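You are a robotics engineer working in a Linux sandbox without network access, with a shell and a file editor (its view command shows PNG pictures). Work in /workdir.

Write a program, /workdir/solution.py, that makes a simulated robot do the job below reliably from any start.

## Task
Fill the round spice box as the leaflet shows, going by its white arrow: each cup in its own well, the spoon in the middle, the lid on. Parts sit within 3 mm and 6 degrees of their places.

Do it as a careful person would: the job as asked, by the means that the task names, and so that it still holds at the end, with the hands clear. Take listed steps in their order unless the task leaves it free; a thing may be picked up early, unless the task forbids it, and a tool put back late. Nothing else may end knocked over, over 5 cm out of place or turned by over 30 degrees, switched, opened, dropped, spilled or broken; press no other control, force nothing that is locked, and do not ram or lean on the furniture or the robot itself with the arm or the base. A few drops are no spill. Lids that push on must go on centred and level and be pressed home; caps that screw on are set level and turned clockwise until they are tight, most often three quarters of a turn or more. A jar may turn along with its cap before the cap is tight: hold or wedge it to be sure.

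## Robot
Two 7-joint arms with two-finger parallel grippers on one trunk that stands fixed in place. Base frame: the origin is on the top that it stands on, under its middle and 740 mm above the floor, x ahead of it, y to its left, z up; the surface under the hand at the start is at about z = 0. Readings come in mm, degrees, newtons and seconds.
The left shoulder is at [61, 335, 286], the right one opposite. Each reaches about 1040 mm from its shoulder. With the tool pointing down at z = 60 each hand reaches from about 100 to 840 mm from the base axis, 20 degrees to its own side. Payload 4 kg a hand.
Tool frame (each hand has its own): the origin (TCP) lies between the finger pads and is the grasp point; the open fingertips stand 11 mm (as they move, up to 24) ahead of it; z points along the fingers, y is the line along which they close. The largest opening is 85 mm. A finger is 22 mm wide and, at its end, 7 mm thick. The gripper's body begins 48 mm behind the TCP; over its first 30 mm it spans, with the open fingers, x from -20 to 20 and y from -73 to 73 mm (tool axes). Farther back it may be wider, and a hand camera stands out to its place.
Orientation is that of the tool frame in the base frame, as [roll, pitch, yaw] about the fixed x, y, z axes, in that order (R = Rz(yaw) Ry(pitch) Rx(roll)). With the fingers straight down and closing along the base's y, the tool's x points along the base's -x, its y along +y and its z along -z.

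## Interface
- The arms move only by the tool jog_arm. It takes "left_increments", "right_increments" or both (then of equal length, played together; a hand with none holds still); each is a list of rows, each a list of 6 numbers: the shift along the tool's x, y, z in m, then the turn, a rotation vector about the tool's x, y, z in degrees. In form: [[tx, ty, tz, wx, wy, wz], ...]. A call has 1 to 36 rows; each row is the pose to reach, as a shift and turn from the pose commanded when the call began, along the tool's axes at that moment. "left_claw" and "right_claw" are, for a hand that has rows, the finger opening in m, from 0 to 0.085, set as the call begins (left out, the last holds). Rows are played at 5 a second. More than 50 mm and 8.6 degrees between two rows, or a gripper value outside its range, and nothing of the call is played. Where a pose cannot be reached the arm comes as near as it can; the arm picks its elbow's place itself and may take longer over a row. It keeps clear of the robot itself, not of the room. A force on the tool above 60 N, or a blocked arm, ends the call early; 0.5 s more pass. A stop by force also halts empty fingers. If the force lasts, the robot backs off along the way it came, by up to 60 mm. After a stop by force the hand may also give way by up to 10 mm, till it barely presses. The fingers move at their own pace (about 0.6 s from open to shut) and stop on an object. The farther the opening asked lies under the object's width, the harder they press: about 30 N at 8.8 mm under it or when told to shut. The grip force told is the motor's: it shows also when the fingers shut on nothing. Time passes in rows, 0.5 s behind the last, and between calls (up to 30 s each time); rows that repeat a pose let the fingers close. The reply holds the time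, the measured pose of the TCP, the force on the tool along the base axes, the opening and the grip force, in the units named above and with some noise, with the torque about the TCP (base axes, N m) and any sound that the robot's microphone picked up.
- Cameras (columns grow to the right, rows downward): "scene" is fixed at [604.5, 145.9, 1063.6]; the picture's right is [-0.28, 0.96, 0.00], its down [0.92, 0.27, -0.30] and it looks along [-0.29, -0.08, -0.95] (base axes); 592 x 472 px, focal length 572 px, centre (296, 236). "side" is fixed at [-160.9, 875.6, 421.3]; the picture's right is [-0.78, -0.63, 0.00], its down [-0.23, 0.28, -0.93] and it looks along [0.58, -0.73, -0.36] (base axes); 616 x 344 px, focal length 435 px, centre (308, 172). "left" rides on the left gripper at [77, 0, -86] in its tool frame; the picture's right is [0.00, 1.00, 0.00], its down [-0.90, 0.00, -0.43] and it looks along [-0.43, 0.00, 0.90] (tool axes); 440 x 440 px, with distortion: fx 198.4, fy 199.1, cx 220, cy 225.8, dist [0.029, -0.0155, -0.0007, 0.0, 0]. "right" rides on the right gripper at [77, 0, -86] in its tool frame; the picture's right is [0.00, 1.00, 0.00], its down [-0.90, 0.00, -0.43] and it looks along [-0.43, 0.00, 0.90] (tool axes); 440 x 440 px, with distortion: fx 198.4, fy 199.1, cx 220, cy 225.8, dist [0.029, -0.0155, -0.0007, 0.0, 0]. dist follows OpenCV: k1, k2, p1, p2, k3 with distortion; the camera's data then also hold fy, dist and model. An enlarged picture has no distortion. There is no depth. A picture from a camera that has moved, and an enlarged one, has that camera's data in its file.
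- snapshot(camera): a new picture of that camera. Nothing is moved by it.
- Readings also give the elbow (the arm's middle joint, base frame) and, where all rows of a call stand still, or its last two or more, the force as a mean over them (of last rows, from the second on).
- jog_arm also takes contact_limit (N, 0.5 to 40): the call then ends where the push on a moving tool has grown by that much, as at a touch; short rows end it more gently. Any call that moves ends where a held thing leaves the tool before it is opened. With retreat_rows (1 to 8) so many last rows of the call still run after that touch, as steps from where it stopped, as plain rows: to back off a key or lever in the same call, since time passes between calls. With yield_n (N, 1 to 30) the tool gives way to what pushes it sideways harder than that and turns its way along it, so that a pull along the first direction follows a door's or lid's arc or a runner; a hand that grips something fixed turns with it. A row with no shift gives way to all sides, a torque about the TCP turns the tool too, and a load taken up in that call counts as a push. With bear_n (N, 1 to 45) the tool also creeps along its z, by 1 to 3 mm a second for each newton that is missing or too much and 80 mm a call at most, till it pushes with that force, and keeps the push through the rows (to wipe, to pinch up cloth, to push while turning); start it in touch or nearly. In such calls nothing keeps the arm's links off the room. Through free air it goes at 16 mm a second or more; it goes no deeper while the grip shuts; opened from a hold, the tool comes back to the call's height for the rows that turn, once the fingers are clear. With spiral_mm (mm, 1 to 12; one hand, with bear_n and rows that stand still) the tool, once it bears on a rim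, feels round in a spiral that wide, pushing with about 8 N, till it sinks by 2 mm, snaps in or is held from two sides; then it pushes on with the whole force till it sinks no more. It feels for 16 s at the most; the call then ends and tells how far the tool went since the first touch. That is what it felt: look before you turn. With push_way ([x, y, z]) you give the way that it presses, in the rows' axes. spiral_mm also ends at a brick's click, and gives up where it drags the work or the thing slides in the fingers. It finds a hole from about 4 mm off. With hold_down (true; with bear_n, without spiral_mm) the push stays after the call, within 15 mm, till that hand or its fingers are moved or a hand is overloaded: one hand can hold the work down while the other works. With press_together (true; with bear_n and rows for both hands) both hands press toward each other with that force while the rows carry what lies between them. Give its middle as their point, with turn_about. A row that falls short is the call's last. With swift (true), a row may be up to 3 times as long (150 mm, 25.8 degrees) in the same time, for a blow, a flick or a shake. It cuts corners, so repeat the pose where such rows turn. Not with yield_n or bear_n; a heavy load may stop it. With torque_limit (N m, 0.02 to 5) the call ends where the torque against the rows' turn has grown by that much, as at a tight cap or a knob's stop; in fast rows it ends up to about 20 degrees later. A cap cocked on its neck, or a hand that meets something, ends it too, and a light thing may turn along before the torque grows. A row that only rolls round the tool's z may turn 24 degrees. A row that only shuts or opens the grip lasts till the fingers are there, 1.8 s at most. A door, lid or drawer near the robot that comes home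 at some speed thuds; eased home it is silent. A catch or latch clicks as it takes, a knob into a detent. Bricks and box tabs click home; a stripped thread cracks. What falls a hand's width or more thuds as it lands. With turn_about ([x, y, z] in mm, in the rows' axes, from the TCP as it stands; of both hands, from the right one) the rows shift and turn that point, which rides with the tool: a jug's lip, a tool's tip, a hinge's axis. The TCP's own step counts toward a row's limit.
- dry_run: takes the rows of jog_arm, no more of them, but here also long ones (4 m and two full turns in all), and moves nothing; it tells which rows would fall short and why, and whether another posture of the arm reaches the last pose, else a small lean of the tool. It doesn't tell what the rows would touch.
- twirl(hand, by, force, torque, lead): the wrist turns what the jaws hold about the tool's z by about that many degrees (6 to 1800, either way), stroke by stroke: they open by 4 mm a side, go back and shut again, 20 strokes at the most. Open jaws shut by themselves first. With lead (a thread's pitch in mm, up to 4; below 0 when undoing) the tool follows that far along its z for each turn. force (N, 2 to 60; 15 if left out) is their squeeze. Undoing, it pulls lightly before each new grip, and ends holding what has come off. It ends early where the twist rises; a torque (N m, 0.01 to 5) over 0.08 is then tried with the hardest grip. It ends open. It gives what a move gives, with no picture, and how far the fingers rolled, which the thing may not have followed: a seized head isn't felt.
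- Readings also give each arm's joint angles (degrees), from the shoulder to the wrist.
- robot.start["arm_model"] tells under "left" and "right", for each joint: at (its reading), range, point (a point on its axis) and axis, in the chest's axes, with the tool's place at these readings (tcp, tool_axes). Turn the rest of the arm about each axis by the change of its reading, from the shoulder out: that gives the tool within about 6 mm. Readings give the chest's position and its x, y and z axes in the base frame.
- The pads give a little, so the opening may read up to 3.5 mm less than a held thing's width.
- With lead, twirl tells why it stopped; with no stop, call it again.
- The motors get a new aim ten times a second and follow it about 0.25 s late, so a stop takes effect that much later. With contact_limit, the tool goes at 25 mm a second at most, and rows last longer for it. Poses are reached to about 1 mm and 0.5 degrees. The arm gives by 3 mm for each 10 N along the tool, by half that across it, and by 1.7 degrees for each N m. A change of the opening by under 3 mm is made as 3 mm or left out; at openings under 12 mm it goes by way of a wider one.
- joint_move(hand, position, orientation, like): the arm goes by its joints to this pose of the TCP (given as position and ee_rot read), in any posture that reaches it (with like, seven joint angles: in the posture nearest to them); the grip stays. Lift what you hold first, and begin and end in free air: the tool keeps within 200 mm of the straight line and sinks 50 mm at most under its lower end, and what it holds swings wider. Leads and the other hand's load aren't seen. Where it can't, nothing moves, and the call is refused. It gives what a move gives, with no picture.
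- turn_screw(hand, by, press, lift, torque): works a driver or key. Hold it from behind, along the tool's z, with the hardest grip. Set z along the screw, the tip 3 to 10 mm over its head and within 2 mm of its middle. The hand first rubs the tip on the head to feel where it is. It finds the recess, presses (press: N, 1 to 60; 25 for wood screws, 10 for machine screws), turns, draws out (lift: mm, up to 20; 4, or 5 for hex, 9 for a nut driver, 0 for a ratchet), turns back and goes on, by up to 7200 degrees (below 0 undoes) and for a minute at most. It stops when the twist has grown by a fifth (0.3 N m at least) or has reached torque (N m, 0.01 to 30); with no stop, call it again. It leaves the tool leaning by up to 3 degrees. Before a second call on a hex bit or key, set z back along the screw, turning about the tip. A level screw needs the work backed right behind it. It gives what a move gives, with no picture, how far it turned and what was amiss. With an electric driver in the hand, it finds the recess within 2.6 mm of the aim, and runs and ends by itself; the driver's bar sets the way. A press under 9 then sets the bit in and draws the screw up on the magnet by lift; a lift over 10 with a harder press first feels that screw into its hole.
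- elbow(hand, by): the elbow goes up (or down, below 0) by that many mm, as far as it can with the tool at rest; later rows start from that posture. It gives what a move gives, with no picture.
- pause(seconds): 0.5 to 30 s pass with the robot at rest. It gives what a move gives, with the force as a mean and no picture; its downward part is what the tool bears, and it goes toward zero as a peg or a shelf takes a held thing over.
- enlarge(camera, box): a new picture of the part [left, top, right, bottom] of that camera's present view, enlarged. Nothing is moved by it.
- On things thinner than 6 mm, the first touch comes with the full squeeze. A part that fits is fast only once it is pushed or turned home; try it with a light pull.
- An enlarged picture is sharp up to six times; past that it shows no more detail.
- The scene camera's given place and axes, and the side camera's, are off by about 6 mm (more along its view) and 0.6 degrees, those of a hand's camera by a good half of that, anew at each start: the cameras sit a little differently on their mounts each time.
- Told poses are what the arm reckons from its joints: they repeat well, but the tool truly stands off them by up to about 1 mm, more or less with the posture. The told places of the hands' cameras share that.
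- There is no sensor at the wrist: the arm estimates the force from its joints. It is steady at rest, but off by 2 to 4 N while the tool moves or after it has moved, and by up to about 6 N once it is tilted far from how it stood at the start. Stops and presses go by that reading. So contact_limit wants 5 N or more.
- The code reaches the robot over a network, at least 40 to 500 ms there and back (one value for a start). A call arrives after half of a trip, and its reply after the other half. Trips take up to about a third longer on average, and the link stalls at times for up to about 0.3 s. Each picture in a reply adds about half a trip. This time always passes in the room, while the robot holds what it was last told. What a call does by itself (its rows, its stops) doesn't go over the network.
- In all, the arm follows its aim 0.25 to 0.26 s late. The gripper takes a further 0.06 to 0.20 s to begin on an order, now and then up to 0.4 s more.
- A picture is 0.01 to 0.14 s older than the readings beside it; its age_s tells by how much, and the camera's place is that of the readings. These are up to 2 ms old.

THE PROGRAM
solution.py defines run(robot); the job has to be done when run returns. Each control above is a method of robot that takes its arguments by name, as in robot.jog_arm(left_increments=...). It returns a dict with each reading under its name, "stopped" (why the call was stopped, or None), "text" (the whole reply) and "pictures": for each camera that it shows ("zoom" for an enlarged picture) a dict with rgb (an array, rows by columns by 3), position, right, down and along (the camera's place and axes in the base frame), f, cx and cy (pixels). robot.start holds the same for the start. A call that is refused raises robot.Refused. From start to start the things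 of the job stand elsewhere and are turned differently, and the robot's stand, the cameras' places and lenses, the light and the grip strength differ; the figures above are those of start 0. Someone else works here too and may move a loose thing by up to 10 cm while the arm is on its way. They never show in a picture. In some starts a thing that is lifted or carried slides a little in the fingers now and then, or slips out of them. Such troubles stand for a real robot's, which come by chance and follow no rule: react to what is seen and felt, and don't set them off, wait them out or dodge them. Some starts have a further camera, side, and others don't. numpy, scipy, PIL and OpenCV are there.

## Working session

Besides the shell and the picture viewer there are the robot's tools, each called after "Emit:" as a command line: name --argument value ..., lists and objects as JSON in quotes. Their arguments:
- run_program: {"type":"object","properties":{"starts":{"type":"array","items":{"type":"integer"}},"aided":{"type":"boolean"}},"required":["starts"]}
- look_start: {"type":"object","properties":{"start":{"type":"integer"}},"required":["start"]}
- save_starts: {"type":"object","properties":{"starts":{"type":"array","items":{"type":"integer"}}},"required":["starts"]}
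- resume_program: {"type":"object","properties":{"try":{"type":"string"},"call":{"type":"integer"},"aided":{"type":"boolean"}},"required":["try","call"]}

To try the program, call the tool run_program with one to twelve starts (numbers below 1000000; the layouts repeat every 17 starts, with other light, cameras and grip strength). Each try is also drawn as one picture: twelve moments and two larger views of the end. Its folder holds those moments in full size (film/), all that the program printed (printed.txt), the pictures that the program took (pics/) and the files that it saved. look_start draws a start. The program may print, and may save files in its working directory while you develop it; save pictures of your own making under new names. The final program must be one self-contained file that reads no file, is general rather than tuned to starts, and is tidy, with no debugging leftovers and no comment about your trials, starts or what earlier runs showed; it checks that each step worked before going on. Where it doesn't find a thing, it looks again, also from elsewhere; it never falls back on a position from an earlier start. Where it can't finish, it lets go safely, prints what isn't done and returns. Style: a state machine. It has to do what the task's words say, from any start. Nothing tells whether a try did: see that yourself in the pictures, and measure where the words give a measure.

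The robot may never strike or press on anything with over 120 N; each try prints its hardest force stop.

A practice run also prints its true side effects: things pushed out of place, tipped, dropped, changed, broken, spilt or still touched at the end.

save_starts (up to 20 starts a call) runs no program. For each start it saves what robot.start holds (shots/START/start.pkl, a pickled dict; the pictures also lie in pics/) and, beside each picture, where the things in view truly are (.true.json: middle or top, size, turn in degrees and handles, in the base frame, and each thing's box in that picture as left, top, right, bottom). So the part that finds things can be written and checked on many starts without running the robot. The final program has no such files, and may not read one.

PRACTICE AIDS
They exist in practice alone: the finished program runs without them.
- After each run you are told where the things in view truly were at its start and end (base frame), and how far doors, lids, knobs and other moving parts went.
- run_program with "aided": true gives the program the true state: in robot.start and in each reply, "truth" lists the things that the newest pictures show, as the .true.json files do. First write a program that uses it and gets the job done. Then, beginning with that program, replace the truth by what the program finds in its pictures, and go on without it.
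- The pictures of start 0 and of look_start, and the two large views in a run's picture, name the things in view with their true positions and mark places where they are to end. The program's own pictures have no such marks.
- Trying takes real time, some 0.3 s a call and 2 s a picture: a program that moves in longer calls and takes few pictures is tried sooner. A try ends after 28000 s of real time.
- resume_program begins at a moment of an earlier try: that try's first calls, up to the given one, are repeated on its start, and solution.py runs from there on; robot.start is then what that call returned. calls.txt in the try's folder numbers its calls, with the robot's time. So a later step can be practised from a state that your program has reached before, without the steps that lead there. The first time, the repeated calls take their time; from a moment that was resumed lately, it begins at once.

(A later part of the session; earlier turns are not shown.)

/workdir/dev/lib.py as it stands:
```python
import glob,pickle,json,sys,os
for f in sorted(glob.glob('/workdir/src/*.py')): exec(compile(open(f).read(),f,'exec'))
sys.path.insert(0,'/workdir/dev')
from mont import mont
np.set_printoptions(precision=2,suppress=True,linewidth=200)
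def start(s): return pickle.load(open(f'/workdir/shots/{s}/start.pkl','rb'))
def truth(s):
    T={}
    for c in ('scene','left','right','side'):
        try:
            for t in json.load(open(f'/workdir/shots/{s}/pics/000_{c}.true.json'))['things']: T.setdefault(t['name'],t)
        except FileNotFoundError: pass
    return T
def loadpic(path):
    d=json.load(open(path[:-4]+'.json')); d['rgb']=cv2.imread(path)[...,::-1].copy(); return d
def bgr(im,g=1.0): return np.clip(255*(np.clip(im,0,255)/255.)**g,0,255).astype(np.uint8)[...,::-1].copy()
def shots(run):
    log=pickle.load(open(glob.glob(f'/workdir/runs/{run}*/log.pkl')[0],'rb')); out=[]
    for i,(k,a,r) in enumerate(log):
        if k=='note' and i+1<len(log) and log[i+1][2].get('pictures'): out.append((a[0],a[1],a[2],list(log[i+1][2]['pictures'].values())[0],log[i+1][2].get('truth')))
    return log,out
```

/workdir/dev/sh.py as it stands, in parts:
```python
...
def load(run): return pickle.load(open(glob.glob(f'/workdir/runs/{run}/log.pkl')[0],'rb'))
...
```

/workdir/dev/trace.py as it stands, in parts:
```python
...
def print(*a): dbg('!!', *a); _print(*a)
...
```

```bash
cd /workdir; cat src/22_fit.py src/23_shapes.py src/24_find.py
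```

```text
# ---------------------------------------------------------------- fitting outlines to edges

BRIGHTER, DARKER = (1 / 3, 1 / 3, 1 / 3), (-1 / 3, -1 / 3, -1 / 3)
OFF_WOOD, OFF_YELLOW = (-0.3, 0.8, 0.3), (-0.4, -0.6, 0.7)
STEP, LINE, EITHER_STEP = range(3)


def outline(points, normals, change, sort=STEP, tangents=None):
    """Rows of point, outward normal, the change in log colour sought along it, the sort of edge, and its tangent."""
    tangents = np.cross(normals, UP) if tangents is None else tangents
    return np.column_stack([points, normals, np.broadcast_to(change, points.shape), np.full(len(points), sort), tangents])


def circle(radius, count, z=0.0, centre=0.0):
    """Points on a level circle, and their outward normals."""
    normals = heading(np.arange(count) * 360.0 / count)
    return centre + radius * normals + z * UP, normals


def polygon(corners, spacing, z, inset=2.5):
    """Points along a level, counter-clockwise polygon, short of its corners, and their outward normals."""
    corners = np.column_stack([corners, np.full(len(corners), z)])
    points, normals = [], []
    for start, end in zip(corners, np.roll(corners, -1, 0)):
        side = length(end - start)
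        steps = np.linspace(inset, side - inset, int(side / spacing) + 1)[:, None]
        points.append(start + steps * (end - start) / side)
        normals.append(np.cross(end - start, UP) / side + 0 * steps)
    return np.concatenate(points), np.concatenate(normals)


def silhouette(rings, count, eye):
    """The outermost points, as the eye sees them, of a turned body given by rings (radius, z)."""
    normals = circle(1, count)[1]
    points = np.array([radius * normals + z * UP for radius, z in rings])
    ground = eye + (points - eye) * eye[2] / (eye[2] - points[..., 2:])
    return points[(ground * normals).sum(-1).argmax(0), np.arange(count)], normals


def find_edges(view, points, normals, tangents, rows, reach):
    """How far along its normal the edge of each outline point lies, preferring near ones, and its strength."""
    step = max(0.4 * float(np.median(view.grain(points))), reach / 24)
    offsets = np.arange(-int(reach / step) - 5, int(reach / step) + 6) * step
    spots = (points[:, None, None] + offsets[:, None, None] * normals[:, None, None]
             + np.linspace(-2.5, 2.5, 3)[:, None] * step * tangents[:, None, None])
    colours = view.colours(spots).mean(2) + 12
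    signal = (colours / colours.mean(1, keepdims=True) * rows[:, None, 6:9]).sum(-1)
    slope = 7 * ndimage.gaussian_filter1d(signal, 2.0, axis=1, order=1, mode="nearest")
    ridge = 3 * (ndimage.gaussian_filter1d(signal, 1.5, mode="nearest") - ndimage.gaussian_filter1d(signal, 4.0, mode="nearest"))
    response = np.choose(rows[:, 9:10].astype(int), [slope, ridge, np.abs(slope)])
    peaks = (response[:, 1:-1] >= response[:, :-2]) & (response[:, 1:-1] > response[:, 2:])
    score = response[:, 1:-1] * peaks * np.exp(-0.5 * (offsets[1:-1] / reach) ** 2) * (np.abs(offsets[1:-1]) <= reach)
    index, best = np.arange(len(points)), score.argmax(1) + 1
    before, top, after = (response[index, best + k] for k in (-1, 0, 1))
    fraction = np.clip(0.5 * (before - after) / np.minimum(before - 2 * top + after, -1e-9), -1, 1)
    return offsets[best] + fraction * step, np.where(score.max(1) > 0, top, 0.0)


def hidden(view, points, obstacles):
    """Which points lie outside the picture or behind an obstacle."""
    samples = points[:, None] + np.linspace(0.025, 0.85, 26)[:, None] * (view.position - points)[:, None]
    return np.any([(distance_to(obstacle, samples) < 0).any(1) for obstacle in (*view.blocking, *obstacles)] + [~view.shows(points)], axis=0)


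class Sighting:
    """The edges of a body that one view shows near where the body is thought to be."""

    def __init__(self, view, shape, origin, axes, reach, obstacles):
        rows = shape((view.position - origin) @ axes)
        rows = rows[~hidden(view, origin + rows[:, :3] @ axes.T, obstacles)]
        self.view, self.points, self.tangents, self.weights = view, rows[:, :3], rows[:, 10:], np.zeros(len(rows))
        self.pixels = np.zeros((0, 2))
        if len(rows):
            points, normals = origin + self.points @ axes.T, rows[:, 3:6] @ axes.T
            offsets, strength = find_edges(view, points, normals, self.tangents @ axes.T, rows, reach)
            self.pixels = view.project(points + offsets[:, None] * normals)
            self.weights = np.clip(strength / 0.2, 0, 1)
        self.rays = view.rays(self.pixels) @ view.axes if len(rows) else np.zeros((0, 3))

    def errors(self, origin, axes):
        """Millimetres by which the edges miss the outline of a body at this pose."""
        eye, rays = (self.view.position - origin) @ axes, self.rays @ self.view.axes.T @ axes
        planes = np.cross(self.tangents, rays)
        return ((self.points - eye) * planes).sum(-1) / length(planes)


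def robust_fit(errors_of, weights, start, prior, sigmas, scale):
    """Reweighted least squares that ignores errors far beyond `scale` and keeps near the prior."""
    values = np.array(start, float)
    for _ in range(4):
        errors = errors_of(values)
        slopes = np.array([errors_of(values + 0.01 * unit) - errors for unit in np.eye(len(values))]) * 100
        trust = weights / (1 + (errors / scale) ** 2) ** 2 / (3 * scale) ** 2
        values -= np.linalg.solve((slopes * trust) @ slopes.T + np.diag(sigmas ** -2.0),
                                  (slopes * trust) @ errors + (values - prior) / sigmas ** 2)
    return values


def moved(origin, axes, frame, change):
    """A pose after a shift along, and a turn about, the axes of a frame."""
    return origin + frame @ change[:3], Rotation.from_rotvec(frame @ change[3:], degrees=True).as_matrix() @ axes


def fit_body(views, shape, origin, axes, sigmas, reaches, obstacles=(), frame=np.eye(3)):
    """Refines a body's pose by its edges; also gives the share of its visible outline that was found."""
    change, sigmas = np.zeros(6), np.maximum(sigmas, 1e-3)

    def errors_of(values):
        pose = moved(origin, axes, frame, values)
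        return np.concatenate([seen.errors(*pose) for seen in sightings])

    for reach in reaches:
        sightings = [Sighting(view, shape, *moved(origin, axes, frame, change), reach, obstacles) for view in views]
        weights = np.concatenate([seen.weights for seen in sightings])
        if len(weights) < 12 * len(views):
            return origin, axes, 0.0
        change = robust_fit(errors_of, weights, change, 0.0, sigmas, reach / 2.5)
    close = np.abs(errors_of(change)) < 0.3 + 0.4 * views[0].grain(origin)
    return *moved(origin, axes, frame, change), float(np.mean(close & (weights > 0.25)))


def calibrate(views, shape, origin, axes, obstacles):
    """From several views of the box: the hand camera's mount, the box's pose, and the least share of it that a view confirms."""
    values = np.zeros(9)
    sigmas = np.array([4, 4, 8, 0.4, 0.4, 0.4, 30, 30, 10.0])

    def pose(values):
        for view in views:
            view.remount(values[:6])
        return origin + [values[6], values[7], 0], turn_z(values[8]) @ axes

    fits = [fit_body([view], shape, origin, axes, np.array([20, 20, 10, 1, 1, 6]), (14, 10, 7, 5, 3, 2), obstacles) for view in views]
    sightings = [Sighting(view, shape, *fit[:2], 1.5, obstacles) for view, fit in zip(views, fits)]
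    weights = np.concatenate([seen.weights for seen in sightings])
    for scale in (20, 5, 1.5, 0.6):
        values = robust_fit(lambda values: np.concatenate([seen.errors(*pose(values)) for seen in sightings]),
                            weights, values, 0.0, sigmas, scale)
    shares = [fit_body([view], shape, *pose(values), np.array([1, 1, 1, 0, 0, 1]), (1.5,), obstacles)[2] for view in views]
    return values[:6], *pose(values), min(shares)


# ---------------------------------------------------------------- the things' outlines, as functions of the eye's place

def box_shape(filled=()):
    """The outline of the box, with the rims of the cups in the wells that are filled."""
    fixed = [outline(*polygon(SLOT, 4, BOX_TOP), BRIGHTER), outline(*polygon(ARROW, 2, BOX_TOP), DARKER)]
    for well, angle in enumerate(WELL_ANGLES):
        if well in filled:
            fixed.append(outline(*circle(RIM_RADIUS, 16, WELL_FLOOR + CUP_HEIGHT, WELL_RING * heading(angle)), BRIGHTER, LINE))
        else:
            fixed.append(outline(*circle(WELL_RADIUS, 30, WELL_LIP, WELL_RING * heading(angle)), BRIGHTER))
    rings = [(BOX_RADIUS, 0.0), (BOX_RADIUS, LEDGE_TOP), (PLATEAU_RADIUS, BOX_TOP)]
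    return lambda eye: np.concatenate(fixed + [outline(*silhouette(rings, 100, eye), OFF_WOOD)])


def cup_shape(spice, held=False):
    """Where the spice's colour ends at the rim. White shows no such edge: there the rim itself serves."""
    if spice != WHITE:
        rows = outline(*circle(RIM_RADIUS - 0.4, 48, CUP_HEIGHT), (0, 0.4, 0.6))
    elif held:
        rows = outline(*circle(CUP_RADIUS, 48, CUP_HEIGHT), DARKER)
    else:
        rows = outline(*circle(RIM_RADIUS, 48, CUP_HEIGHT), (1, 1, 1), LINE)
    return lambda eye: rows


def cup_edges(eye, count):
    """Points and tangents of a cup's two ends and two flanks, and which of them an eye, or each of many, sees."""
    eye, normals = eye[..., None, :], circle(1, count)[1]
    middle = bearing(eye)
    half = np.degrees(np.arccos(np.minimum(CUP_RADIUS / length(eye[..., :2]), 1)))
    heights = np.linspace(3, CUP_HEIGHT - 3, count // 3)[:, None] * UP
    pieces = [(CUP_RADIUS * normals + z * UP, np.cross(normals, UP), facing | ((eye * normals).sum(-1) > CUP_RADIUS))
              for z, facing in ((0.0, eye[..., 2] < 0), (CUP_HEIGHT, eye[..., 2] > CUP_HEIGHT))]
    pieces += [(CUP_RADIUS * heading(middle + side * half) + heights, UP + 0 * heights, (half > 0) + 0 * heights[:, 0] > 0) for side in (-1, 1)]
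    points, tangents, seen = zip(*pieces)
    points = [np.broadcast_to(piece, each.shape + (3,)) for piece, each in zip(points, seen)]
    return np.concatenate(points, -2), np.concatenate(tangents), np.concatenate(seen, -1)


def bare_cup_shape(eye):
    """A cup from any side. Its steel may be lighter or darker than what lies behind it."""
    points, tangents, seen = cup_edges(eye, 36)
    normals = np.cross(tangents, points - eye)
    return outline(points, normals / length(normals)[:, None], (0.5, 0.5, 0.5), EITHER_STEP, tangents)[seen]


def spoon_shape(eye):
    points, normals = polygon([(-39.5, -6), (7.5, -6), (7.5, 6), (-39.5, 6)], 2, 11.0, inset=2)
    hidden_end = np.where(normals[:, 0] * eye[0] > 0, 9.0, -1.0) * np.abs(normals[:, 0])
    handle = outline(points - hidden_end[:, None] * UP, normals, OFF_YELLOW)
    bowl = outline(*circle(BOWL_RADIUS, 36, centre=BOWL), OFF_YELLOW)
    return np.concatenate([handle[(normals[:, 0] < 0.5) | (np.abs(points[:, 1]) > 3)], bowl[bowl[:, 3] > -0.5]])


def lid_shape(eye):
    """The bright band above the lid's lower edge, its shoulder, and the far side of its knob."""
    knob = outline(*circle(KNOB_RADIUS - 0.5, 40, LID_HEIGHT - 1.1), OFF_WOOD)
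    return np.concatenate([outline(*circle(108.5, 60, 10.6), BRIGHTER), outline(*circle(111.9, 60, 10.7), DARKER),
                           outline(*circle(109.6, 60, 36.3), (-1.2, 2.4, -0.9)), knob[knob[:, 3:6] @ heading(bearing(eye)) < 0.1]])


def shape_of(part, held=False):
    if part.toppled:
        return bare_cup_shape
    return cup_shape(part.name, held) if part.kind is CUP else spoon_shape if part.kind is SPOON else lid_shape


def panel_shape(eye):
    return outline(*circle(PANEL_RADIUS, 60, centre=PANEL), BRIGHTER)


def sheet_shape(eye):
    half = SHEET_WIDTH / 2
    rows = outline(*polygon([(-half, 0), (half, 0), (half, SHEET_HEIGHT), (-half, SHEET_HEIGHT)], 8, 0.0, inset=6), (-1, 0, 0))
    return np.concatenate([rows[rows[:, 1] < 0.6 * SHEET_HEIGHT], panel_shape(eye)])


# ---------------------------------------------------------------- finding things by colour

CELL, LIKELY = 2.5, 0.4
WORK_AREA = np.array([(-300.0, -800.0), (850.0, 800.0)])


def tones_of(colours):
    red, green, blue = np.moveaxis(np.log(colours + 6), -1, 0)
    return np.stack([(red + green + blue) / 3, red - green, (red + green) / 2 - blue], -1)


def likeness(tones, tone, spread=(0.35, 0.15, 0.2)):
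    return np.exp(-0.5 * (((tones - np.float32(tone)) / np.float32(spread)) ** 2).sum(-1))


def table_like(tones):
    return (tones[..., 1] < 0.05) & (np.abs(tones[..., 2] - 0.05) < 0.2) & (tones[..., 0] > -0.8)


class Survey(View):
    """A wide view, with its tones taken against the table and with what stands in front of the table blanked out."""

    def __init__(self, picture, mount, blocking, bodies):
        super().__init__(picture, mount, blocking)
        self.open = np.ones(self.image.shape[:2], np.float32)
        for balls in bodies:
            self.blank(balls)
        self.tones = tones_of(self.image)
        spots = self.grid(0.0, 12.0)[0].reshape(-1, 3)
        tones = self.colours(spots[self.sees(spots)], self.tones)
        tones = tones[(tones[:, 0] > 4.1) & (np.abs(tones[:, 2]) < 0.3)]
        self.useful = len(tones) > 50
        if self.useful:
            self.table_tone = np.median(tones[tones[:, 1] < np.quantile(tones[:, 1], 0.08) + 0.05], 0)
            self.tones -= self.table_tone

    def blank(self, balls):
        """Blanks out the convex hull of some balls."""
        depth = (balls[:, :3] - self.position) @ self.axes[:, 2]
        balls = balls[depth > balls[:, 3] + 4]
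        if len(balls):
            rims = balls[:, None, :3] + balls[:, None, 3:] * circle(1, 12)[0] @ self.axes.T
            pixels = np.clip(self.project(rims.reshape(-1, 3)), -9000, 9000).astype(np.int32)
            cv2.fillConvexPoly(self.open, cv2.convexHull(pixels), 0.0)

    def clear(self, points):
        return self.shows(points) & (self.colours(points, self.open) > 0.5)

    def sees(self, points):
        """Which points are seen from far enough above."""
        toward = self.position - points
        return self.clear(points) & (toward[..., 2] > 0.38 * length(toward))

    def covers(self, feet):
        """Which of these places are seen well enough for a cup to be found there."""
        tops = at_height(feet, CUP_HEIGHT)
        return self.sees(tops[..., None, :] + circle(CUP_RADIUS, 4)[0]).all(-1) & (self.grain(tops) < 2.4)

    def grid(self, z, cell=CELL):
        """Points over the part of the work area in view, at one height."""
        border = self.on_level(self.size * np.array([(u, v) for u in (0, 0.5, 1) for v in (0, 0.5, 1)]), z)[:, :2]
        near = np.clip(border, self.position[:2] - 2.4 * self.position[2], self.position[:2] + 2.4 * self.position[2])
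        low, high = np.clip([near.min(0), near.max(0)], *WORK_AREA)
        x, y = np.meshgrid(np.arange(low[0], high[0] + 2 * cell, cell), np.arange(low[1], high[1] + 2 * cell, cell), indexing="ij")
        points = np.stack([x, y, np.full_like(x, z)], -1)
< truncated lines 286-311 >
... sorted(((float(score[i, j]), points[i, j]) for i, j in found), key=lambda peak: -peak[0])[:count]


def table_points(view):
    """Points of the table top, well inside its edges, as far as this view shows it."""
    points, tones, seen = view.from_above(0.0)
    solid = disc_mean(table_like(cv2.blur(tones, (3, 3))) & seen, 25) > 0.98
    labels = ndimage.label(solid)[0]
    large = np.flatnonzero(np.bincount(labels.ravel())[1:] * CELL ** 2 > 80 ** 2) + 1
    return points[np.isin(labels, large)][:, :2]


def find_box(view, filled, obstacles):
    """The pose of the box and the share of its outline that was found, or None."""
    points, tones, seen = view.from_above(BOX_TOP - 4)
    wood = likeness(tones, WOOD, (0.6, 0.2, 0.25)) * seen
    score = (disc_mean(wood, 105) / np.maximum(disc_mean(seen, 105), 0.45)
             - 2 * disc_mean(wood, 132, 120) / np.maximum(disc_mean(seen, 132, 120), 0.3))
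    results = []
    for _, centre in peaks(score, points, 2, 0.2):
        yaws = np.arange(0.0, 360.0, 4.0)
        arrow = np.array([(26, -6, 0), (26, 6, 0), (31, 0, 0), (38, 0, 0)]) @ transposed(turn_z(yaws))
        shifts = np.array([(x, y, 0) for x in (-5, 0, 5) for y in (-5, 0, 5)])
        white = likeness(view.colours(at_height(centre, BOX_TOP) + shifts[:, None, None] + arrow, view.tones),
                         (0.55, 0.17, 0.1), (0.45, 0.12, 0.15)).mean(-1).max(0)
        if white.max() > 0.3:
            yaw = yaws[ndimage.gaussian_filter1d(white, 2, mode="wrap").argmax()]
            results.append(fit_body([view], box_shape(filled), at_height(centre, 0), turn_z(yaw),
                                    np.array([15, 15, 8, 0, 0, 8]), (12, 8, 6, 4, 3), obstacles))
    return max(results, key=lambda result: result[2], default=None)


def white_discs(tones):
    """How much each cell looks like the middle of an even, pale disc that darkens toward its rim all round."""
    light = np.ascontiguousarray(tones[..., 0])
    smooth = cv2.blur(light, (3, 3))
    inside = disc_mean(smooth, 13)
    rim = np.min([all_round(light, radius, 16) for radius in (20, 21.5, 23, 24.5)], 0)
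    drop = np.sort(np.minimum(all_round(smooth, 14, 16), inside) - rim, 0)[:8]
    even = np.exp(-0.5 * (disc_mean(smooth ** 2, 13) - inside ** 2) / 0.06 ** 2)
    return np.clip(drop / 0.1, 0, 1).mean(0) * even * disc_mean(likeness(tones, SPICES[WHITE], (0.5, 0.1, 0.14)), 15)


def find_cups(view, spices, z):
    """Likely cups of these spices, standing at about this height, as (score, part)."""
    points, tones, seen = view.from_above(z + CUP_HEIGHT - 1)
    inside = disc_mean(tones, 15)
    contrast = np.max([np.abs(all_round(tones, radius) - inside) @ np.float32([1, 2, 2]) for radius in (22, 24.5, 27)], 0)
    bounded = np.clip(np.sort(contrast, 0)[1] / 0.25, 0, 1)
    found = []
    for spice in spices:
        if spice == WHITE:
            score = np.maximum(white_discs(tones), 0) ** 1.5
        else:
            like = likeness(tones, SPICES[spice])
            filled = np.sort(all_round(like, 16.5), 0)[2]
            spilling = np.sort(all_round(like * likeness(tones, inside, (0.12, 0.08, 0.1)), 25.5), 0)[6:].mean(0)
            score = np.sqrt(np.maximum(disc_mean(like, 15) * filled, 0)) * bounded * (1 - spilling)
        score *= disc_mean(seen, 22) > 0.7
        found += [(value, Part(spice, CUP, at_height(point, z))) for value, point in peaks(score, points, 4, LIKELY)]
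    return found


def find_spoons(view, z):
    """Likely spoons, lying at about this height, as (score, part)."""
    points, tones, seen = view.from_above(z + BOWL[2])
    gold = likeness(tones, GOLD, (0.6, 0.15, 0.3)) * seen
    yaws = np.arange(0.0, 360.0, 5.0)
    results = []
    for value, bowl in peaks(disc_mean(gold, 10) - 2 * disc_mean(gold, 21, 15), points, 5, 0.15):
        lanes = np.array([[(-x, y, 3) for x in np.linspace(25, 62, 8)] for y in (0, -12, 12)])
        tan = likeness(view.colours(bowl + lanes @ transposed(turn_z(yaws))[:, None], view.tones), HANDLE, (0.45, 0.12, 0.15)).mean(-1)
        handle = ndimage.gaussian_filter1d(tan[:, 0] - tan[:, 1:].mean(1), 1, mode="wrap")
        yaw = yaws[handle.argmax()]
        results.append((1.2 * np.sqrt(value * max(handle.max(), 0)), Part("spoon", SPOON, bowl - turn_z(yaw) @ BOWL, yaw)))
    return results


def find_lids(view, z):
    """Likely lids, lying at about this height, as (score, part): a wooden knob with nothing like it nearby."""
    points, tones, seen = view.from_above(z + LID_HEIGHT - 6)
    knob = likeness(tones, KNOB, (0.5, 0.18, 0.22)) * seen
    score = disc_mean(knob, 11) - 2 * disc_mean(knob, 34, 22)
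    return [(value, Part("lid", LID, at_height(point, z))) for value, point in peaks(score, points, 4, LIKELY)]


def find_parts(view, names, z=None):
    """Likely parts of these names as (score, part), at their usual heights or all at the height z."""
    spices = [name for name in names if name in SPICES]
    found = find_cups(view, spices, TRAY_FLOOR / 2 if z is None else z) if spices else []
    found += find_spoons(view, SPOON_REST if z is None else z) if "spoon" in names else []
    found += find_lids(view, z or 0.0) if "lid" in names else []
    fitted = []
    for score, part in found:
        if score > LIKELY:
            foot, axes, share = fit_body([view], shape_of(part), part.foot, turn_z(part.yaw), np.array([6, 6, 2, 0, 0, 6]), (6, 4, 3, 2))
            fitted.append((score * min(1.0, share / 0.25), replace(part, foot=foot, yaw=bearing(axes[:, 0]))))
    return fitted


def spice_of(view, part, table_tone):
    """The spice that a close view shows in a cup."""
    tones = tones_of(view.colours(part.top + circle(10, 12, -2.0)[0] @ part.axes.T)) - table_tone
    return max(SPICES, key=lambda spice: likeness(np.median(tones, 0), SPICES[spice], (0.7, 0.15, 0.2)))


def measure(views, part, obstacles, tipped=False):
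    """A part as close views show it near where it is thought to be, and the share of its outline that they show.

    With `tipped` it is sought at other tilts and heights too.
    """
    guesses, sigmas = [(part.foot, part.axes)], np.array([5, 5, 6, 2, 2, 5])
    if tipped:
        ray = (views[0].position - part.top) / (views[0].position - part.top)[2]
        tilts = [np.eye(3)] + [turn(heading(yaw), tilt) for tilt in part.kind.tilts for yaw in np.arange(0.0, 360.0, 45.0)]
        guesses = [(part.top + rise * ray - part.kind.height * (tilt @ part.axes)[:, 2], tilt @ part.axes) for tilt in tilts for rise in (-12, 0, 14)]
        sigmas = np.array([10, 10, 12, 12, 12, 12])
    fits = [fit_body(views, shape_of(part), *guess, sigmas, (9, 6, 4, 3, 2)[not tipped:], obstacles) for guess in guesses]
    foot, axes, share = fit_body(views, shape_of(part), *max(fits, key=lambda fit: fit[2])[:2], sigmas, (4, 3, 2, 1.5, 1), obstacles)
    return part.posed(foot, axes), share


class EdgeMap:
    """How clearly an edge runs within a few millimetres of each pixel of a view, for each of eight directions."""

    def __init__(self, view, point):
        self.view, self.maps = view, []
        blur = max(0.75 / view.grain(point), 0.7)
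        slopes = blur * np.stack(np.gradient(cv2.GaussianBlur(np.log(view.image.mean(-1) + 12), (0, 0), blur))[::-1], -1)
        for x, y, _ in heading(np.arange(8) * 22.5):
            clarity = np.float32(np.clip((np.abs(slopes @ (y, -x)) - 1.5 * np.abs(slopes @ (x, y))) / 0.04, 0, 1))
            self.maps.append(cv2.GaussianBlur(cv2.dilate(clarity, np.ones((int(4 * blur) | 1,) * 2, np.uint8)), (0, 0), 1.3 * blur))
        self.maps = np.pad(self.maps, ((0, 0), (1, 1), (1, 1)), constant_values=0.3)

    def at(self, pixels, angles):
        columns, rows = np.moveaxis(np.clip(pixels + 1, 0, self.view.size + 1).astype(int), -1, 0)
        return self.maps[np.round(angles / 22.5).astype(int) % 8, rows, columns]

    def round_blobs(self, middles):
        """How well edges enclose each point, at about the size of a cup."""
        angles = np.arange(16)[:, None] * 22.5
        offsets = (heading(angles) * np.array([17, 21, 25, 29])[:, None])[..., :2] / self.view.grain(middles)[:, None, None, None]
        return self.at(self.view.project(middles)[:, None, None] + offsets, angles + 90).max(-1).mean(-1)

    def cups(self, middles, axes):
        """How well edges follow the outline of a cup with these axes round each point."""
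        feet = middles - CUP_HEIGHT / 2 * axes[:, 2]
        points, tangents, seen = cup_edges((self.view.position - feet) @ axes, 12)
        points = feet[:, None] + points @ axes.T
        pixels = self.view.project(points)
        return (self.at(pixels, bearing(self.view.project(points + tangents @ axes.T) - pixels)) * seen).sum(1) / seen.sum(1)


def find_bare_cup(views, spice, middles, table_tone, obstacles):
    """A cup at any tilt with its middle near one of these points, by its edges in several views, and the share of them found."""
    maps, promise = [EdgeMap(view, middles.mean(0)) for view in views], 0
    for view, edges in zip(views, maps):
        tones = tones_of(view.colours(middles[:, None] + circle(11, 8)[0] @ view.axes.T)) - table_tone
        coloured = np.maximum(likeness(tones, STEEL, (9, 0.1, 0.2)), likeness(tones, SPICES[spice], (9, 0.1, 0.2)))
        promise = promise + edges.round_blobs(middles) * (0.4 + 0.6 * coloured.mean(1))
    middles = middles[np.argsort(-promise)[:1200]]
    tilts = [turn_z(yaw) @ turn_y(pitch) for pitch, step in ((0, 360), (22, 45), (45, 30), (68, 22.5), (90, 15))
             for yaw in np.arange(0.0, 360.0 - 180 * (pitch == 90), step)]
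    scores, fits = np.array([sum(edges.cups(middles, axes) for edges in maps) for axes in tilts]), []
    for _ in range(12):
        tilt, index = np.unravel_index(scores.argmax(), scores.shape)
        scores[np.ix_(np.abs(np.array(tilts)[..., 2] @ tilts[tilt][:, 2]) > 0.85, length(middles - middles[index]) < 14)] = 0
        fits.append(fit_body(views, bare_cup_shape, middles[index] - CUP_HEIGHT / 2 * tilts[tilt][:, 2], tilts[tilt],
                             np.array([6, 6, 6, 12, 12, 12]), (6, 5, 4, 3, 2, 1.5), obstacles))
    foot, axes, share = max(fits, key=lambda fit: fit[2])
    return Part(spice, CUP, foot).posed(foot, axes), share


def openness(views, part, table_tone, obstacles):
    """How much the top end of a cup looks like its spice (toward 1) or like bare steel (toward -1); 0 if it is not seen."""
    face = part.top + np.concatenate([circle(radius, 12)[0] for radius in (6, 12, 17)]) @ part.axes.T
    tones = [tones_of(view.colours(face[~hidden(view, face, obstacles)])) for view in views
             if (view.position - part.top) @ part.axes[:, 2] > 0.2 * length(view.position - part.top) and not hidden(view, face, obstacles).all()]
    if not tones:
        return 0.0
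    tones = np.concatenate(tones) - table_tone
    spice, steel = np.array(SPICES[part.name]) - (0.4, 0, 0), np.array(STEEL)
    way = (spice - steel) * (0.15, 1, 1)
    return float(np.clip(np.median(2 * (tones - steel) @ way / ((spice - steel) @ way) - 1), -1, 1))


def find_clutter(view):
    """Places where something stands that is neither table nor bare metal."""
    points, tones, seen = view.from_above(CUP_HEIGHT)
    warm = seen & (tones[..., 1] + tones[..., 2] > 0.3)
    uneven = disc_mean(tones[..., 2] ** 2, 15) - disc_mean(tones[..., 2], 15) ** 2 > 0.04 ** 2
    return points[::12, ::12][disc_mean(warm & uneven, 25)[::12, ::12] > 0.6]


def sheet_axes(yaw):
    """The axes of a leaflet that leans back toward this bearing."""
    return turn_z(yaw - 90) @ turn((1, 0, 0), SHEET_SLOPE)


def find_leaflet(view):
    """The pose of the leaflet and how well its print and edges fit, or None."""
    dark = np.concatenate([circle(radius, 7, centre=np.array(centre))[0] for centre, radius in DARK_DISCS])
    paper = np.array([(x, y, 0) for x in (-200, -97, 50, 192) for y in (10, 30, 112)] + [(-200, 150, 0), (-105, 235, 0), (0, 235, 0)])
    front = np.array([(x, -25, 0) for x in np.linspace(-100, 190, 6)])
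    paper_like = likeness(view.tones, (0.4, 0.16, 0.06), (0.4, 0.08, 0.12))
    dark_like = likeness(view.tones, (-0.45, 0.38, 0.28), (0.45, 0.25, 0.3)) * (1 - paper_like)
    maps = [cv2.GaussianBlur(np.float32(like), (0, 0), 1.5) for like in (dark_like, paper_like, table_like(view.tones))]

    def scores(feet, yaw):
        spots = [dark @ sheet_axes(yaw).T, paper @ sheet_axes(yaw).T, front @ turn_z(yaw - 90).T]
        total = 1.0
        for offsets, like in zip(spots, maps):
            points = feet[:, None] + offsets
            seen = view.clear(points)
            total = total * (view.colours(points, like) * seen).sum(1) / np.maximum(seen.sum(1), 0.55 * len(offsets))
        return total * ((view.position - feet) @ sheet_axes(yaw)[:, 2] > 30)

    points, seen = view.grid(0.0, 16.0)
    feet = points.reshape(-1, 3)
    feet = feet[(length(feet) > 200) & (feet[:, 0] > 0) & view.shows(feet, -60)]
    tries = [(feet[np.abs(wrapped(bearing(feet) - yaw)) < 55], yaw) for yaw in np.arange(-90.0, 91.0, 6.0)]
    tries = [(scores(feet, yaw), feet, yaw) for feet, yaw in tries if len(feet)]
    if not tries:
        return None
    score, feet, yaw = max(tries, key=lambda attempt: attempt[0].max())
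    origin, axes, share = fit_body([view], sheet_shape, feet[score.argmax()], sheet_axes(yaw),
                                   np.array([20, 20, 5, 0, 0, 5]), (20, 14, 10, 6, 4))
    return origin, axes, share * min(1.0, score.max() / 0.2)


def read_panel(view, origin, axes):
    """From the leaflet's last panel: the spice of each well and the spoon's turn from the arrow, or None."""
    origin, axes, share = fit_body([view], panel_shape, origin, axes, np.array([20, 20, 8, 0, 0, 0]), (20, 12, 8, 5, 3, 2), frame=axes)
    if share < 0.6 or not view.clear(origin + circle(PANEL_RADIUS - 5, 12, centre=PANEL)[0] @ axes.T).all():
        return None

    def tones_at(distance, angles, radius):
        patch = np.concatenate([circle(radius, 8)[0], circle(radius / 2, 4)[0]])
        spots = PANEL + distance * PANEL_RADIUS / BOX_RADIUS * heading(angles)[:, None] + patch
        return np.median(view.colours(origin + spots @ axes.T, view.tones), 1)

    yaws, sides = np.arange(0.0, 360.0, 45.0), np.array([-90.0, 90.0])
    arrow = yaws[(tones_at(31, yaws, 2) @ (1, -1, -1)).argmax()]
    yellows = tones_at(BOWL[0], arrow + sides, 3)[:, 2]
    dots, spices = ((tones - tones.mean(0)) / tones.std(0)
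                    for tones in (tones_at(WELL_RING, arrow + WELL_ANGLES, 5), np.array(list(SPICES.values()))))
    unlikeness = length(dots[:, None] - spices)
    wells, matches = linear_sum_assignment(unlikeness)
    misfits = unlikeness[wells, matches]
    swaps = unlikeness[:, matches] + unlikeness[:, matches].T - misfits - misfits[:, None]
    if misfits.max() > 1.4 or swaps[np.triu_indices(8, 1)].min() < 0.3 or np.ptp(yellows) < 0.04:
        return None
    return [list(SPICES)[match] for match in matches], sides[yellows.argmax()]
```

```bash
cd /workdir; grep -n "dried peel" runs/021_start221/out.txt | head -50; sed -n '/dried peel approach/,+45p' runs/021_start221/out.txt | head -90 | cut -c1-170
```

```text
1:1 t=17 cpu=10.3 leaflet survey wells ['cardamom', 'rose petal', 'clove', 'turmeric', 'dried peel', 'cinnamon', 'rock sugar', 'chilli'] missing []
91:225 t=336 cpu=0.8 dried peel approach [479.1 256.2  38.1 310.    0. ] lean 0 CUP crowd 12 cost 62
93:228 t=336 cpu=0.7 dried peel inspect [478.2 256.1   4.1] yaw -60 pitch 0
94:231 t=347 cpu=0.0 dried peel grasp 
96:236 t=350 cpu=1.3 dried peel carry 
97:!! dried peel: stopped in row 6 (left hand): the held thing left the tool; the commanded pose is now the measured one
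98:238 t=352 cpu=1.3 dried peel recover 
99:242 t=362 cpu=1.0 dried peel approach [480.7 223.7  37.7 210.    0. ] lean 0 CUP crowd 7 cost 50
102:245 t=367 cpu=2.8 dried peel inspect [479.6 216.2   9.7] yaw 90 pitch 15
103:251 t=373 cpu=0.8 dried peel approach [481.3 223.4  44.6 220.4   9.7] lean 0 CUP crowd 6 cost 47
105:254 t=373 cpu=1.0 dried peel inspect [478.6 216.4  12. ] yaw 87 pitch 14
106:257 t=384 cpu=0.0 dried peel grasp 
107:262 t=395 cpu=1.5 dried peel carry 
111:267 t=395 cpu=0.2 dried peel align 
112:270 t=401 cpu=0.0 dried peel seat [-0.3 -1.2  4.6] w 49.0
113:!! dried peel: it did not go all the way down
114:273 t=403 cpu=0.0 dried peel recover 
115:275 t=406 cpu=1.0 dried peel carry 
119:277 t=406 cpu=0.2 dried peel align 
120:280 t=411 cpu=0.0 dried peel seat [-0.1 -0.4  4.5] w 49.0
121:!! dried peel: it did not go all the way down
122:283 t=414 cpu=0.0 dried peel recover 
123:285 t=416 cpu=1.0 dried peel carry 
127:287 t=416 cpu=0.2 dried peel align 
128:290 t=439 cpu=0.0 dried peel seat [ 0.4 -0.2  3.9] w 49.0
129:!! dried peel: it did not go all the way down
130:294 t=441 cpu=0.0 dried peel recover 
131:296 t=444 cpu=1.4 dried peel carry 
135:298 t=444 cpu=0.2 dried peel align 
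136:301 t=467 cpu=0.0 dried peel seat [ 0.2 -1.6  4.2] w 49.0
137:!! dried peel: it did not go all the way down
138:305 t=470 cpu=0.0 dried peel recover 
139:307 t=472 cpu=1.2 dried peel carry 
143:309 t=472 cpu=0.2 dried peel align 
144:312 t=495 cpu=0.0 dried peel seat [-0.7 -1.   3.9] w 49.0
145:!! dried peel: it did not go all the way down
146:316 t=498 cpu=0.0 dried peel recover 
147:318 t=500 cpu=1.4 dried peel carry 
151:320 t=500 cpu=0.3 dried peel align 
152:323 t=523 cpu=0.0 dried peel seat [-0.  -1.   3.5] w 48.6
153:!! dried peel: it did not go all the way down
154:327 t=526 cpu=0.0 dried peel recover 
155:329 t=528 cpu=1.4 dried peel carry 
159:331 t=528 cpu=0.2 dried peel align 
160:334 t=551 cpu=0.0 dried peel seat [-0.2 -0.8  3.4] w 48.6
161:!! dried peel: it did not go all the way down
162:338 t=554 cpu=0.0 dried peel recover 
163:340 t=556 cpu=1.4 dried peel carry 
167:342 t=556 cpu=0.3 dried peel align 
168:345 t=580 cpu=0.0 dried peel seat [ 0.1 -0.3  3.7] w 48.6
225 t=336 cpu=0.8 dried peel approach [479.1 256.2  38.1 310.    0. ] lean 0 CUP crowd 12 cost 62
      measure at [478.2 256.1   4.1] d=[ 0.2 -0.2  0.3] rot=[-0.1 -0.1 -0. ] share=1.00
228 t=336 cpu=0.7 dried peel inspect [478.2 256.1   4.1] yaw -60 pitch 0
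231 t=347 cpu=0.0 dried peel grasp 
   # 237 jog_arm stopped: stopped in row 6 (left hand): the held thing left the tool; the commanded pose is now the measured one
236 t=350 cpu=1.3 dried peel carry 
!! dried peel: stopped in row 6 (left hand): the held thing left the tool; the commanded pose is now the measured one
238 t=352 cpu=1.3 dried peel recover 
242 t=362 cpu=1.0 dried peel approach [480.7 223.7  37.7 210.    0. ] lean 0 CUP crowd 7 cost 50
      measure at [480.8 223.8   2.8] d=[-0.1 -0.5  0.1] rot=[-0.1 -0.1  0. ] share=0.33
      measure at [479.6 216.2   9.7] d=[ 0.6 -0.  -0.3] rot=[-0.1 -0.9  0.2] share=1.00
245 t=367 cpu=2.8 dried peel inspect [479.6 216.2   9.7] yaw 90 pitch 15
251 t=373 cpu=0.8 dried peel approach [481.3 223.4  44.6 220.4   9.7] lean 0 CUP crowd 6 cost 47
      measure at [478.6 216.4  12. ] d=[-0.5  0.1  0.7] rot=[ 0.3  0.4 -0.7] share=0.88
254 t=373 cpu=1.0 dried peel inspect [478.6 216.4  12. ] yaw 87 pitch 14
257 t=384 cpu=0.0 dried peel grasp 
262 t=395 cpu=1.5 dried peel carry 
      track_box at [373.2  42.1  -0.2] d=[ 0.  -0.4 -0.2] rot=[-0.   0.   0.3] share=0.84
      align at [346.6 -35.4  53.4] d=[-1.2  0.3 -0.4] rot=[-0.3  0.7  0. ] share=0.71
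      align at [347.9 -35.   52.1] d=[ 1.3  0.4 -1.3] rot=[-0.4 -0.3  0. ] share=0.98
267 t=395 cpu=0.2 dried peel align 
270 t=401 cpu=0.0 dried peel seat [-0.3 -1.2  4.6] w 49.0
!! dried peel: it did not go all the way down
273 t=403 cpu=0.0 dried peel recover 
275 t=406 cpu=1.0 dried peel carry 
      track_box at [373.4  42.6  -0. ] d=[ 0.1  0.5 -0. ] rot=[-0.  0. -0.] share=0.85
      align at [349.4 -34.2  51.7] d=[ 0.7  0.  -0.1] rot=[-0.  -0.7  0. ] share=1.00
      align at [349.6 -34.2  51.6] d=[ 0.2 -0.  -0.1] rot=[-0.  -0.2  0. ] share=1.00
277 t=406 cpu=0.2 dried peel align 
280 t=411 cpu=0.0 dried peel seat [-0.1 -0.4  4.5] w 49.0
!! dried peel: it did not go all the way down
283 t=414 cpu=0.0 dried peel recover 
285 t=416 cpu=1.0 dried peel carry 
      track_box at [373.4  43.1  -0.1] d=[ 0.   0.6 -0.1] rot=[-0.   0.  -0.2] share=0.86
      align at [349.2 -34.1  50.9] d=[ 0.2 -0.  -0.2] rot=[0. 0. 0.] share=1.00
      align at [349.2 -34.1  50.9] d=[ 0.1 -0.  -0.1] rot=[ 0.  -0.1  0. ] share=1.00
287 t=416 cpu=0.2 dried peel align 
290 t=439 cpu=0.0 dried peel seat [ 0.4 -0.2  3.9] w 49.0
!! dried peel: it did not go all the way down
294 t=441 cpu=0.0 dried peel recover 
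296 t=444 cpu=1.4 dried peel carry 
      track_box at [373.8  45.   -0.1] d=[ 0.4  1.9 -0.1] rot=[-0.   0.  -0.4] share=0.87
      align at [348.  -34.5  51.7] d=[-0.7  0.  -0. ] rot=[ 0.1  1.3 -0. ] share=1.00
      align at [347.8 -34.5  51.9] d=[-0.2  0.   0.1] rot=[ 0.1  0.2 -0. ] share=1.00
298 t=444 cpu=0.2 dried peel align 
301 t=467 cpu=0.0 dried peel seat [ 0.2 -1.6  4.2] w 49.0
```

```bash
cd /workdir; cat dev/sh.py; export OMP_NUM_THREADS=1; python3 - <<'E'
exec(open('dev/rp.py').read())
log=load('021_start221')
for i,(k,a,r) in enumerate(log[:300]):
    if i>236 and k not in('note','start'):
        t=[t for t in r.get('truth',[]) if 'peel' in t['name']]
        print(i,k,r.get('left_position'),r.get('left_width'),[(x['centre'],x.get('tilt')) for x in t][:1])
E
grep " seat " runs/021_start221/out.txt | head -8
```

```text
exec(open('/workdir/dev/lib.py').read())
def load(run): return pickle.load(open(glob.glob(f'/workdir/runs/{run}/log.pkl')[0],'rb'))
def pics(log,a=0,b=None):
    st=None
    for i,(k,ar,r) in enumerate(log):
        if k=='note': st=ar
        elif r.get('pictures') and k!='start' and i>=a and (b is None or i<=b): yield i,st,list(r['pictures'].values())[0],r.get('truth')
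if __name__=='__main__':
    log=load(sys.argv[1]); P=list(pics(log,int(sys.argv[2]),int(sys.argv[3])))[:int(sys.argv[4]) if len(sys.argv)>4 else 8]
    mont([cv2.resize(bgr(p[2]['rgb']),(340,340),interpolation=cv2.INTER_AREA) for p in P],4,'pics/m.png',labels=[f'{p[0]} {p[1][0]} {p[1][1]}' for p in P])
237 jog_arm [476.0, 191.2, 89.5] 37.6 [([480.0, 220.0, 25.0], 15)]
239 jog_arm [475.9, 191.1, 160.1] 37.6 [([480.0, 220.0, 25.0], 15)]
240 snapshot None None [([480.0, 220.0, 25.0], 15)]
243 joint_move [480.5, 223.3, 107.9] 37.6 [([480.0, 220.0, 25.0], 15)]
244 jog_arm [480.5, 223.2, 107.9] 66.9 [([480.0, 220.0, 25.0], 15)]
246 snapshot None None [([480.0, 220.0, 25.0], 15)]
247 enlarge None None [([480.0, 220.0, 25.0], 15)]
248 jog_arm [463.6, 253.6, 107.4] 66.9 [([480.0, 220.0, 25.0], 15)]
249 enlarge None None [([480.0, 220.0, 25.0], 15)]
250 jog_arm [480.5, 223.8, 107.4] 66.9 [([480.0, 220.0, 25.0], 15)]
252 joint_move [490.2, 230.7, 113.5] 66.9 [([480.0, 220.0, 25.0], 15)]
253 jog_arm [490.1, 230.6, 113.3] 57.8 [([480.0, 220.0, 25.0], 15)]
255 snapshot None None [([480.0, 220.0, 25.0], 15)]
256 enlarge None None [([480.0, 220.0, 25.0], 15)]
258 jog_arm [484.7, 226.4, 76.3] 57.8 [([480.0, 220.0, 25.0], 15)]
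259 jog_arm [480.2, 223.5, 47.1] 57.8 [([480.0, 220.0, 25.0], 15)]
260 jog_arm [480.4, 223.5, 47.4] 49.0 [([479.0, 221.0, 25.0], 15)]
261 jog_arm [479.1, 221.3, 96.3] 49.0 [([480.0, 222.0, 74.0], 11)]
263 dry_run None None [([480.0, 222.0, 74.0], 11)]
264 jog_arm [202.7, 56.9, 92.3] 49.0 [([204.0, 57.0, 70.0], 11)]
265 dry_run None None [([204.0, 57.0, 70.0], 11)]
266 jog_arm [347.9, -31.4, 89.8] 49.0 [([349.0, -32.0, 67.0], 11)]
268 enlarge None None [([349.0, -32.0, 67.0], 11)]
269 enlarge None None [([349.0, -32.0, 67.0], 11)]
271 jog_arm [348.1, -27.9, 61.6] 49.0 [([349.0, -28.0, 39.0], 11)]
272 jog_arm [348.0, -29.5, 50.3] 49.0 [([349.0, -30.0, 28.0], 11)]
274 jog_arm [348.2, -28.4, 91.8] 49.0 [([349.0, -29.0, 69.0], 11)]
276 jog_arm [348.8, -30.6, 89.5] 49.0 [([350.0, -31.0, 67.0], 11)]
278 enlarge None None [([350.0, -31.0, 67.0], 11)]
279 enlarge None None [([350.0, -31.0, 67.0], 11)]
281 jog_arm [347.8, -26.0, 62.0] 49.0 [([349.0, -27.0, 40.0], 11)]
282 jog_arm [347.6, -28.3, 50.4] 49.0 [([348.0, -29.0, 28.0], 11)]
284 jog_arm [347.3, -27.8, 92.0] 49.0 [([349.0, -28.0, 69.0], 11)]
286 jog_arm [348.1, -30.5, 89.0] 49.0 [([349.0, -31.0, 67.0], 11)]
288 enlarge None None [([349.0, -31.0, 67.0], 11)]
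289 enlarge None None [([349.0, -31.0, 67.0], 11)]
291 jog_arm [347.3, -26.8, 62.4] 49.0 [([348.0, -27.0, 40.0], 11)]
292 jog_arm [347.3, -27.8, 50.5] 49.0 [([348.0, -28.0, 28.0], 11)]
293 jog_arm [347.6, -27.4, 50.0] 49.0 [([349.0, -28.0, 27.0], 10)]
295 jog_arm [346.8, -28.2, 88.3] 49.0 [([348.0, -29.0, 66.0], 10)]
297 jog_arm [347.4, -31.0, 89.9] 49.0 [([348.0, -31.0, 67.0], 10)]
299 enlarge None None [([348.0, -31.0, 67.0], 10)]
58 t=112 cpu=0.0 cardamom seat [-0.2  0.4 -0.2] w 47.5
109 t=180 cpu=0.0 rose petal seat [ 0.5  0.1 -0. ] w 47.5
166 t=255 cpu=0.0 clove seat [ 0.5 -0.3  1.8] w 48.3
215 t=326 cpu=0.0 turmeric seat [-0.6 -0.5 -0.1] w 47.5
270 t=401 cpu=0.0 dried peel seat [-0.3 -1.2  4.6] w 49.0
280 t=411 cpu=0.0 dried peel seat [-0.1 -0.4  4.5] w 49.0
290 t=439 cpu=0.0 dried peel seat [ 0.4 -0.2  3.9] w 49.0
301 t=467 cpu=0.0 dried peel seat [ 0.2 -1.6  4.2] w 49.0
```

```bash
cd /workdir; awk '/spoon approach/{f=1} f' runs/021_start217/out.txt | cut -c1-150 | grep -v track_box | head -110
```

```text
548 t=739 cpu=0.9 spoon approach [335.3 260.2  40.2 270.    0. ] lean 0 SPOON crowd 5 cost 104
      measure at [336.1 272.3  11. ] d=[ 0.  -0.1  0.1] rot=[0.1 0.  0. ] share=0.96
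551 t=739 cpu=0.6 spoon inspect [336.1 272.3  11. ] yaw 90 pitch -0
554 t=748 cpu=0.0 spoon grasp 
559 t=751 cpu=0.5 spoon carry 
!! spoon: DROP 3/14 [331.0, 217.0, 15.0] tilt 6
564 t=753 cpu=0.6 spoon recover 
568 t=757 cpu=0.4 spoon approach [327.8 208.6  31.  268.    0. ] lean 0 SPOON crowd 13 cost 101
      measure at [329.6 223.6   4.4] d=[-0.2  0.9  0. ] rot=[ 0.2 -0.   0.5] share=0.77
571 t=757 cpu=0.7 spoon inspect [329.6 223.5   4.4] yaw 87 pitch -0
574 t=766 cpu=0.0 spoon grasp 
579 t=770 cpu=0.4 spoon carry 
      align at [314.4   0.2  55.8] d=[-0.2  0.9  1.7] rot=[ 1.4  0.  -0.1] share=0.72
      align at [314.4   0.   56.1] d=[-0.1 -0.2  0.3] rot=[-0.1 -0.   0. ] share=0.72
581 t=770 cpu=0.2 spoon align 
584 t=774 cpu=0.0 spoon seat [ 0.2 -0.5  5.1] w 12.0
!! spoon: it did not go all the way down
587 t=777 cpu=0.0 spoon recover 
589 t=778 cpu=0.4 spoon carry 
      align at [313.9  -0.1  56.9] d=[-0.  -0.6 -0.2] rot=[-1.3 -0.   0.1] share=0.72
      align at [313.9  -0.3  57.2] d=[-0.  -0.1  0.3] rot=[-0.3  0.   0.1] share=0.72
591 t=778 cpu=0.3 spoon align 
594 t=783 cpu=0.0 spoon seat [ 0.4  0.3 -0.4] w 12.0
597 t=787 cpu=0.0 spoon release 
      measure at [313.5  -5.   15.4] d=[ 0.  -0.6  1. ] rot=[-0.6 -0.1  0. ] share=0.98
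600 t=787 cpu=0.3 spoon verify 
!! spoon: it does not sit well in its place
603 t=790 cpu=0.6 spoon recover 
609 t=796 cpu=0.1 spoon approach 
!! spoon: no way to grasp it was found
610 t=796 cpu=0.8 spoon recover 
613 t=808 cpu=0.5 spoon scan middle [315.9  30.3  44.4] yaw 90 pitch 0
618 t=814 cpu=0.4 spoon approach [315.8  18.3  66.9  89.5   0. ] lean 0 SPOON crowd 6 cost 77
      measure at [314.5  31.1  37.3] d=[0.  0.2 0. ] rot=[ 0.  -0.   0.3] share=0.25
      measure at [312.8  23.2  13.5] d=[ 0.1  1.8 -1.6] rot=[ 1.1 -1.2 -0.2] share=0.33
621 t=818 cpu=2.3 spoon inspect 
!! spoon: it is not where it was seen
627 t=822 cpu=0.8 spoon recover 
632 t=833 cpu=0.5 spoon approach [313.8 -12.8  66.9 271.    0. ] lean 0 SPOON crowd 4 cost 80
      measure at [314.1  -0.   37.3] d=[-0.4  0.3  0.1] rot=[-0.  -0.1  0.2] share=0.23
      measure at [314.   -4.4  17.7] d=[ 0.5  0.2 -1. ] rot=[ 0.5 -2.5  0.7] share=0.88
635 t=837 cpu=3.8 spoon inspect [315.   -4.4  17.6] yaw 91 pitch 8
641 t=843 cpu=0.9 spoon approach [315.1 -12.1  48.1 271.2   8.4] lean 0 SPOON crowd 23 cost 88
      measure at [314.8  -4.3  15.8] d=[-0.   0.4 -0.9] rot=[ 0.  -0.2  0.1] share=0.89
644 t=843 cpu=0.7 spoon inspect [314.7  -4.3  15.8] yaw 91 pitch 8
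647 t=852 cpu=0.0 spoon grasp 
652 t=854 cpu=0.4 spoon carry 
      align at [313.2  -3.6  52.8] d=[-0.1 -2.8 -1.8] rot=[ 0.9 -0.  -0.1] share=0.97
      align at [313.3  -3.8  52.5] d=[ 0.  -0.1 -0.3] rot=[-0.4 -0.  -0.1] share=0.97
654 t=854 cpu=0.2 spoon align 
657 t=859 cpu=0.0 spoon seat [-0.3 -0.2  0.7] w 12.0
660 t=863 cpu=0.0 spoon release 
      measure at [314.5   0.   13.9] d=[-0.1  0.2 -0.4] rot=[ 0.1 -0.1  0.2] share=0.91
663 t=863 cpu=0.3 spoon verify 
667 t=868 cpu=0.9 lid approach [ 320.  -254.7   70.7  240.     0. ] lean 0 LID crowd 3 cost 69
      measure at [ 319.1 -256.2    0.3] d=[-0. -0.  0.] rot=[ 0. -0. -0.] share=0.82
670 t=868 cpu=0.4 lid inspect [ 319.  -256.3    0.3] yaw -139 pitch 0
673 t=877 cpu=0.0 lid grasp 
678 t=883 cpu=0.7 lid carry 
!! lid: DROP 12/13 [312.0, -11.0, 46.0] tilt 5
683 t=885 cpu=0.6 lid recover 
687 t=917 cpu=2.1 lid scan 
704 t=925 cpu=1.2 lid search 
709 t=943 cpu=1.0 lid scan middle [310.1 -11.3  50.7] yaw -0 pitch 0
721 t=954 cpu=0.9 lid approach [310.1 -11.3  91.2 300.    0. ] lean 0 LID crowd 3 cost 37
      measure at [311.3 -12.6  20.6] d=[ 0.1 -0.5  0.8] rot=[-0.   0.2  0. ] share=0.28
      measure at [312.3  -6.2  14.7] d=[ 0.  -0.2  0.9] rot=[ 0.  -0.1  1. ] share=0.28
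724 t=958 cpu=4.7 lid inspect [312.3  -6.2  14.7] yaw -112 pitch 5
730 t=970 cpu=0.0 lid grasp 
735 t=972 cpu=0.5 lid carry 
      align at [315.5  -1.2  56.4] d=[ 1.4 -0.3  0.5] rot=[ 1.1 -0.9 -0. ] share=0.75
      align at [315.8  -1.   56.4] d=[ 0.3  0.2 -0. ] rot=[-0.1  0.2  0. ] share=0.79
737 t=972 cpu=0.3 lid align 
739 t=979 cpu=0.0 lid seat [ 0.1  0.6 -0.4] w 25.2
742 t=983 cpu=0.0 lid release 
      measure at [314.1  -1.1  12.4] d=[-0. -0.  0.] rot=[ 0. -0.  0.] share=0.73
745 t=983 cpu=0.2 lid verify 
749 t=988 cpu=0.0 lid finish 
!! The box is filled and its lid is on.
```

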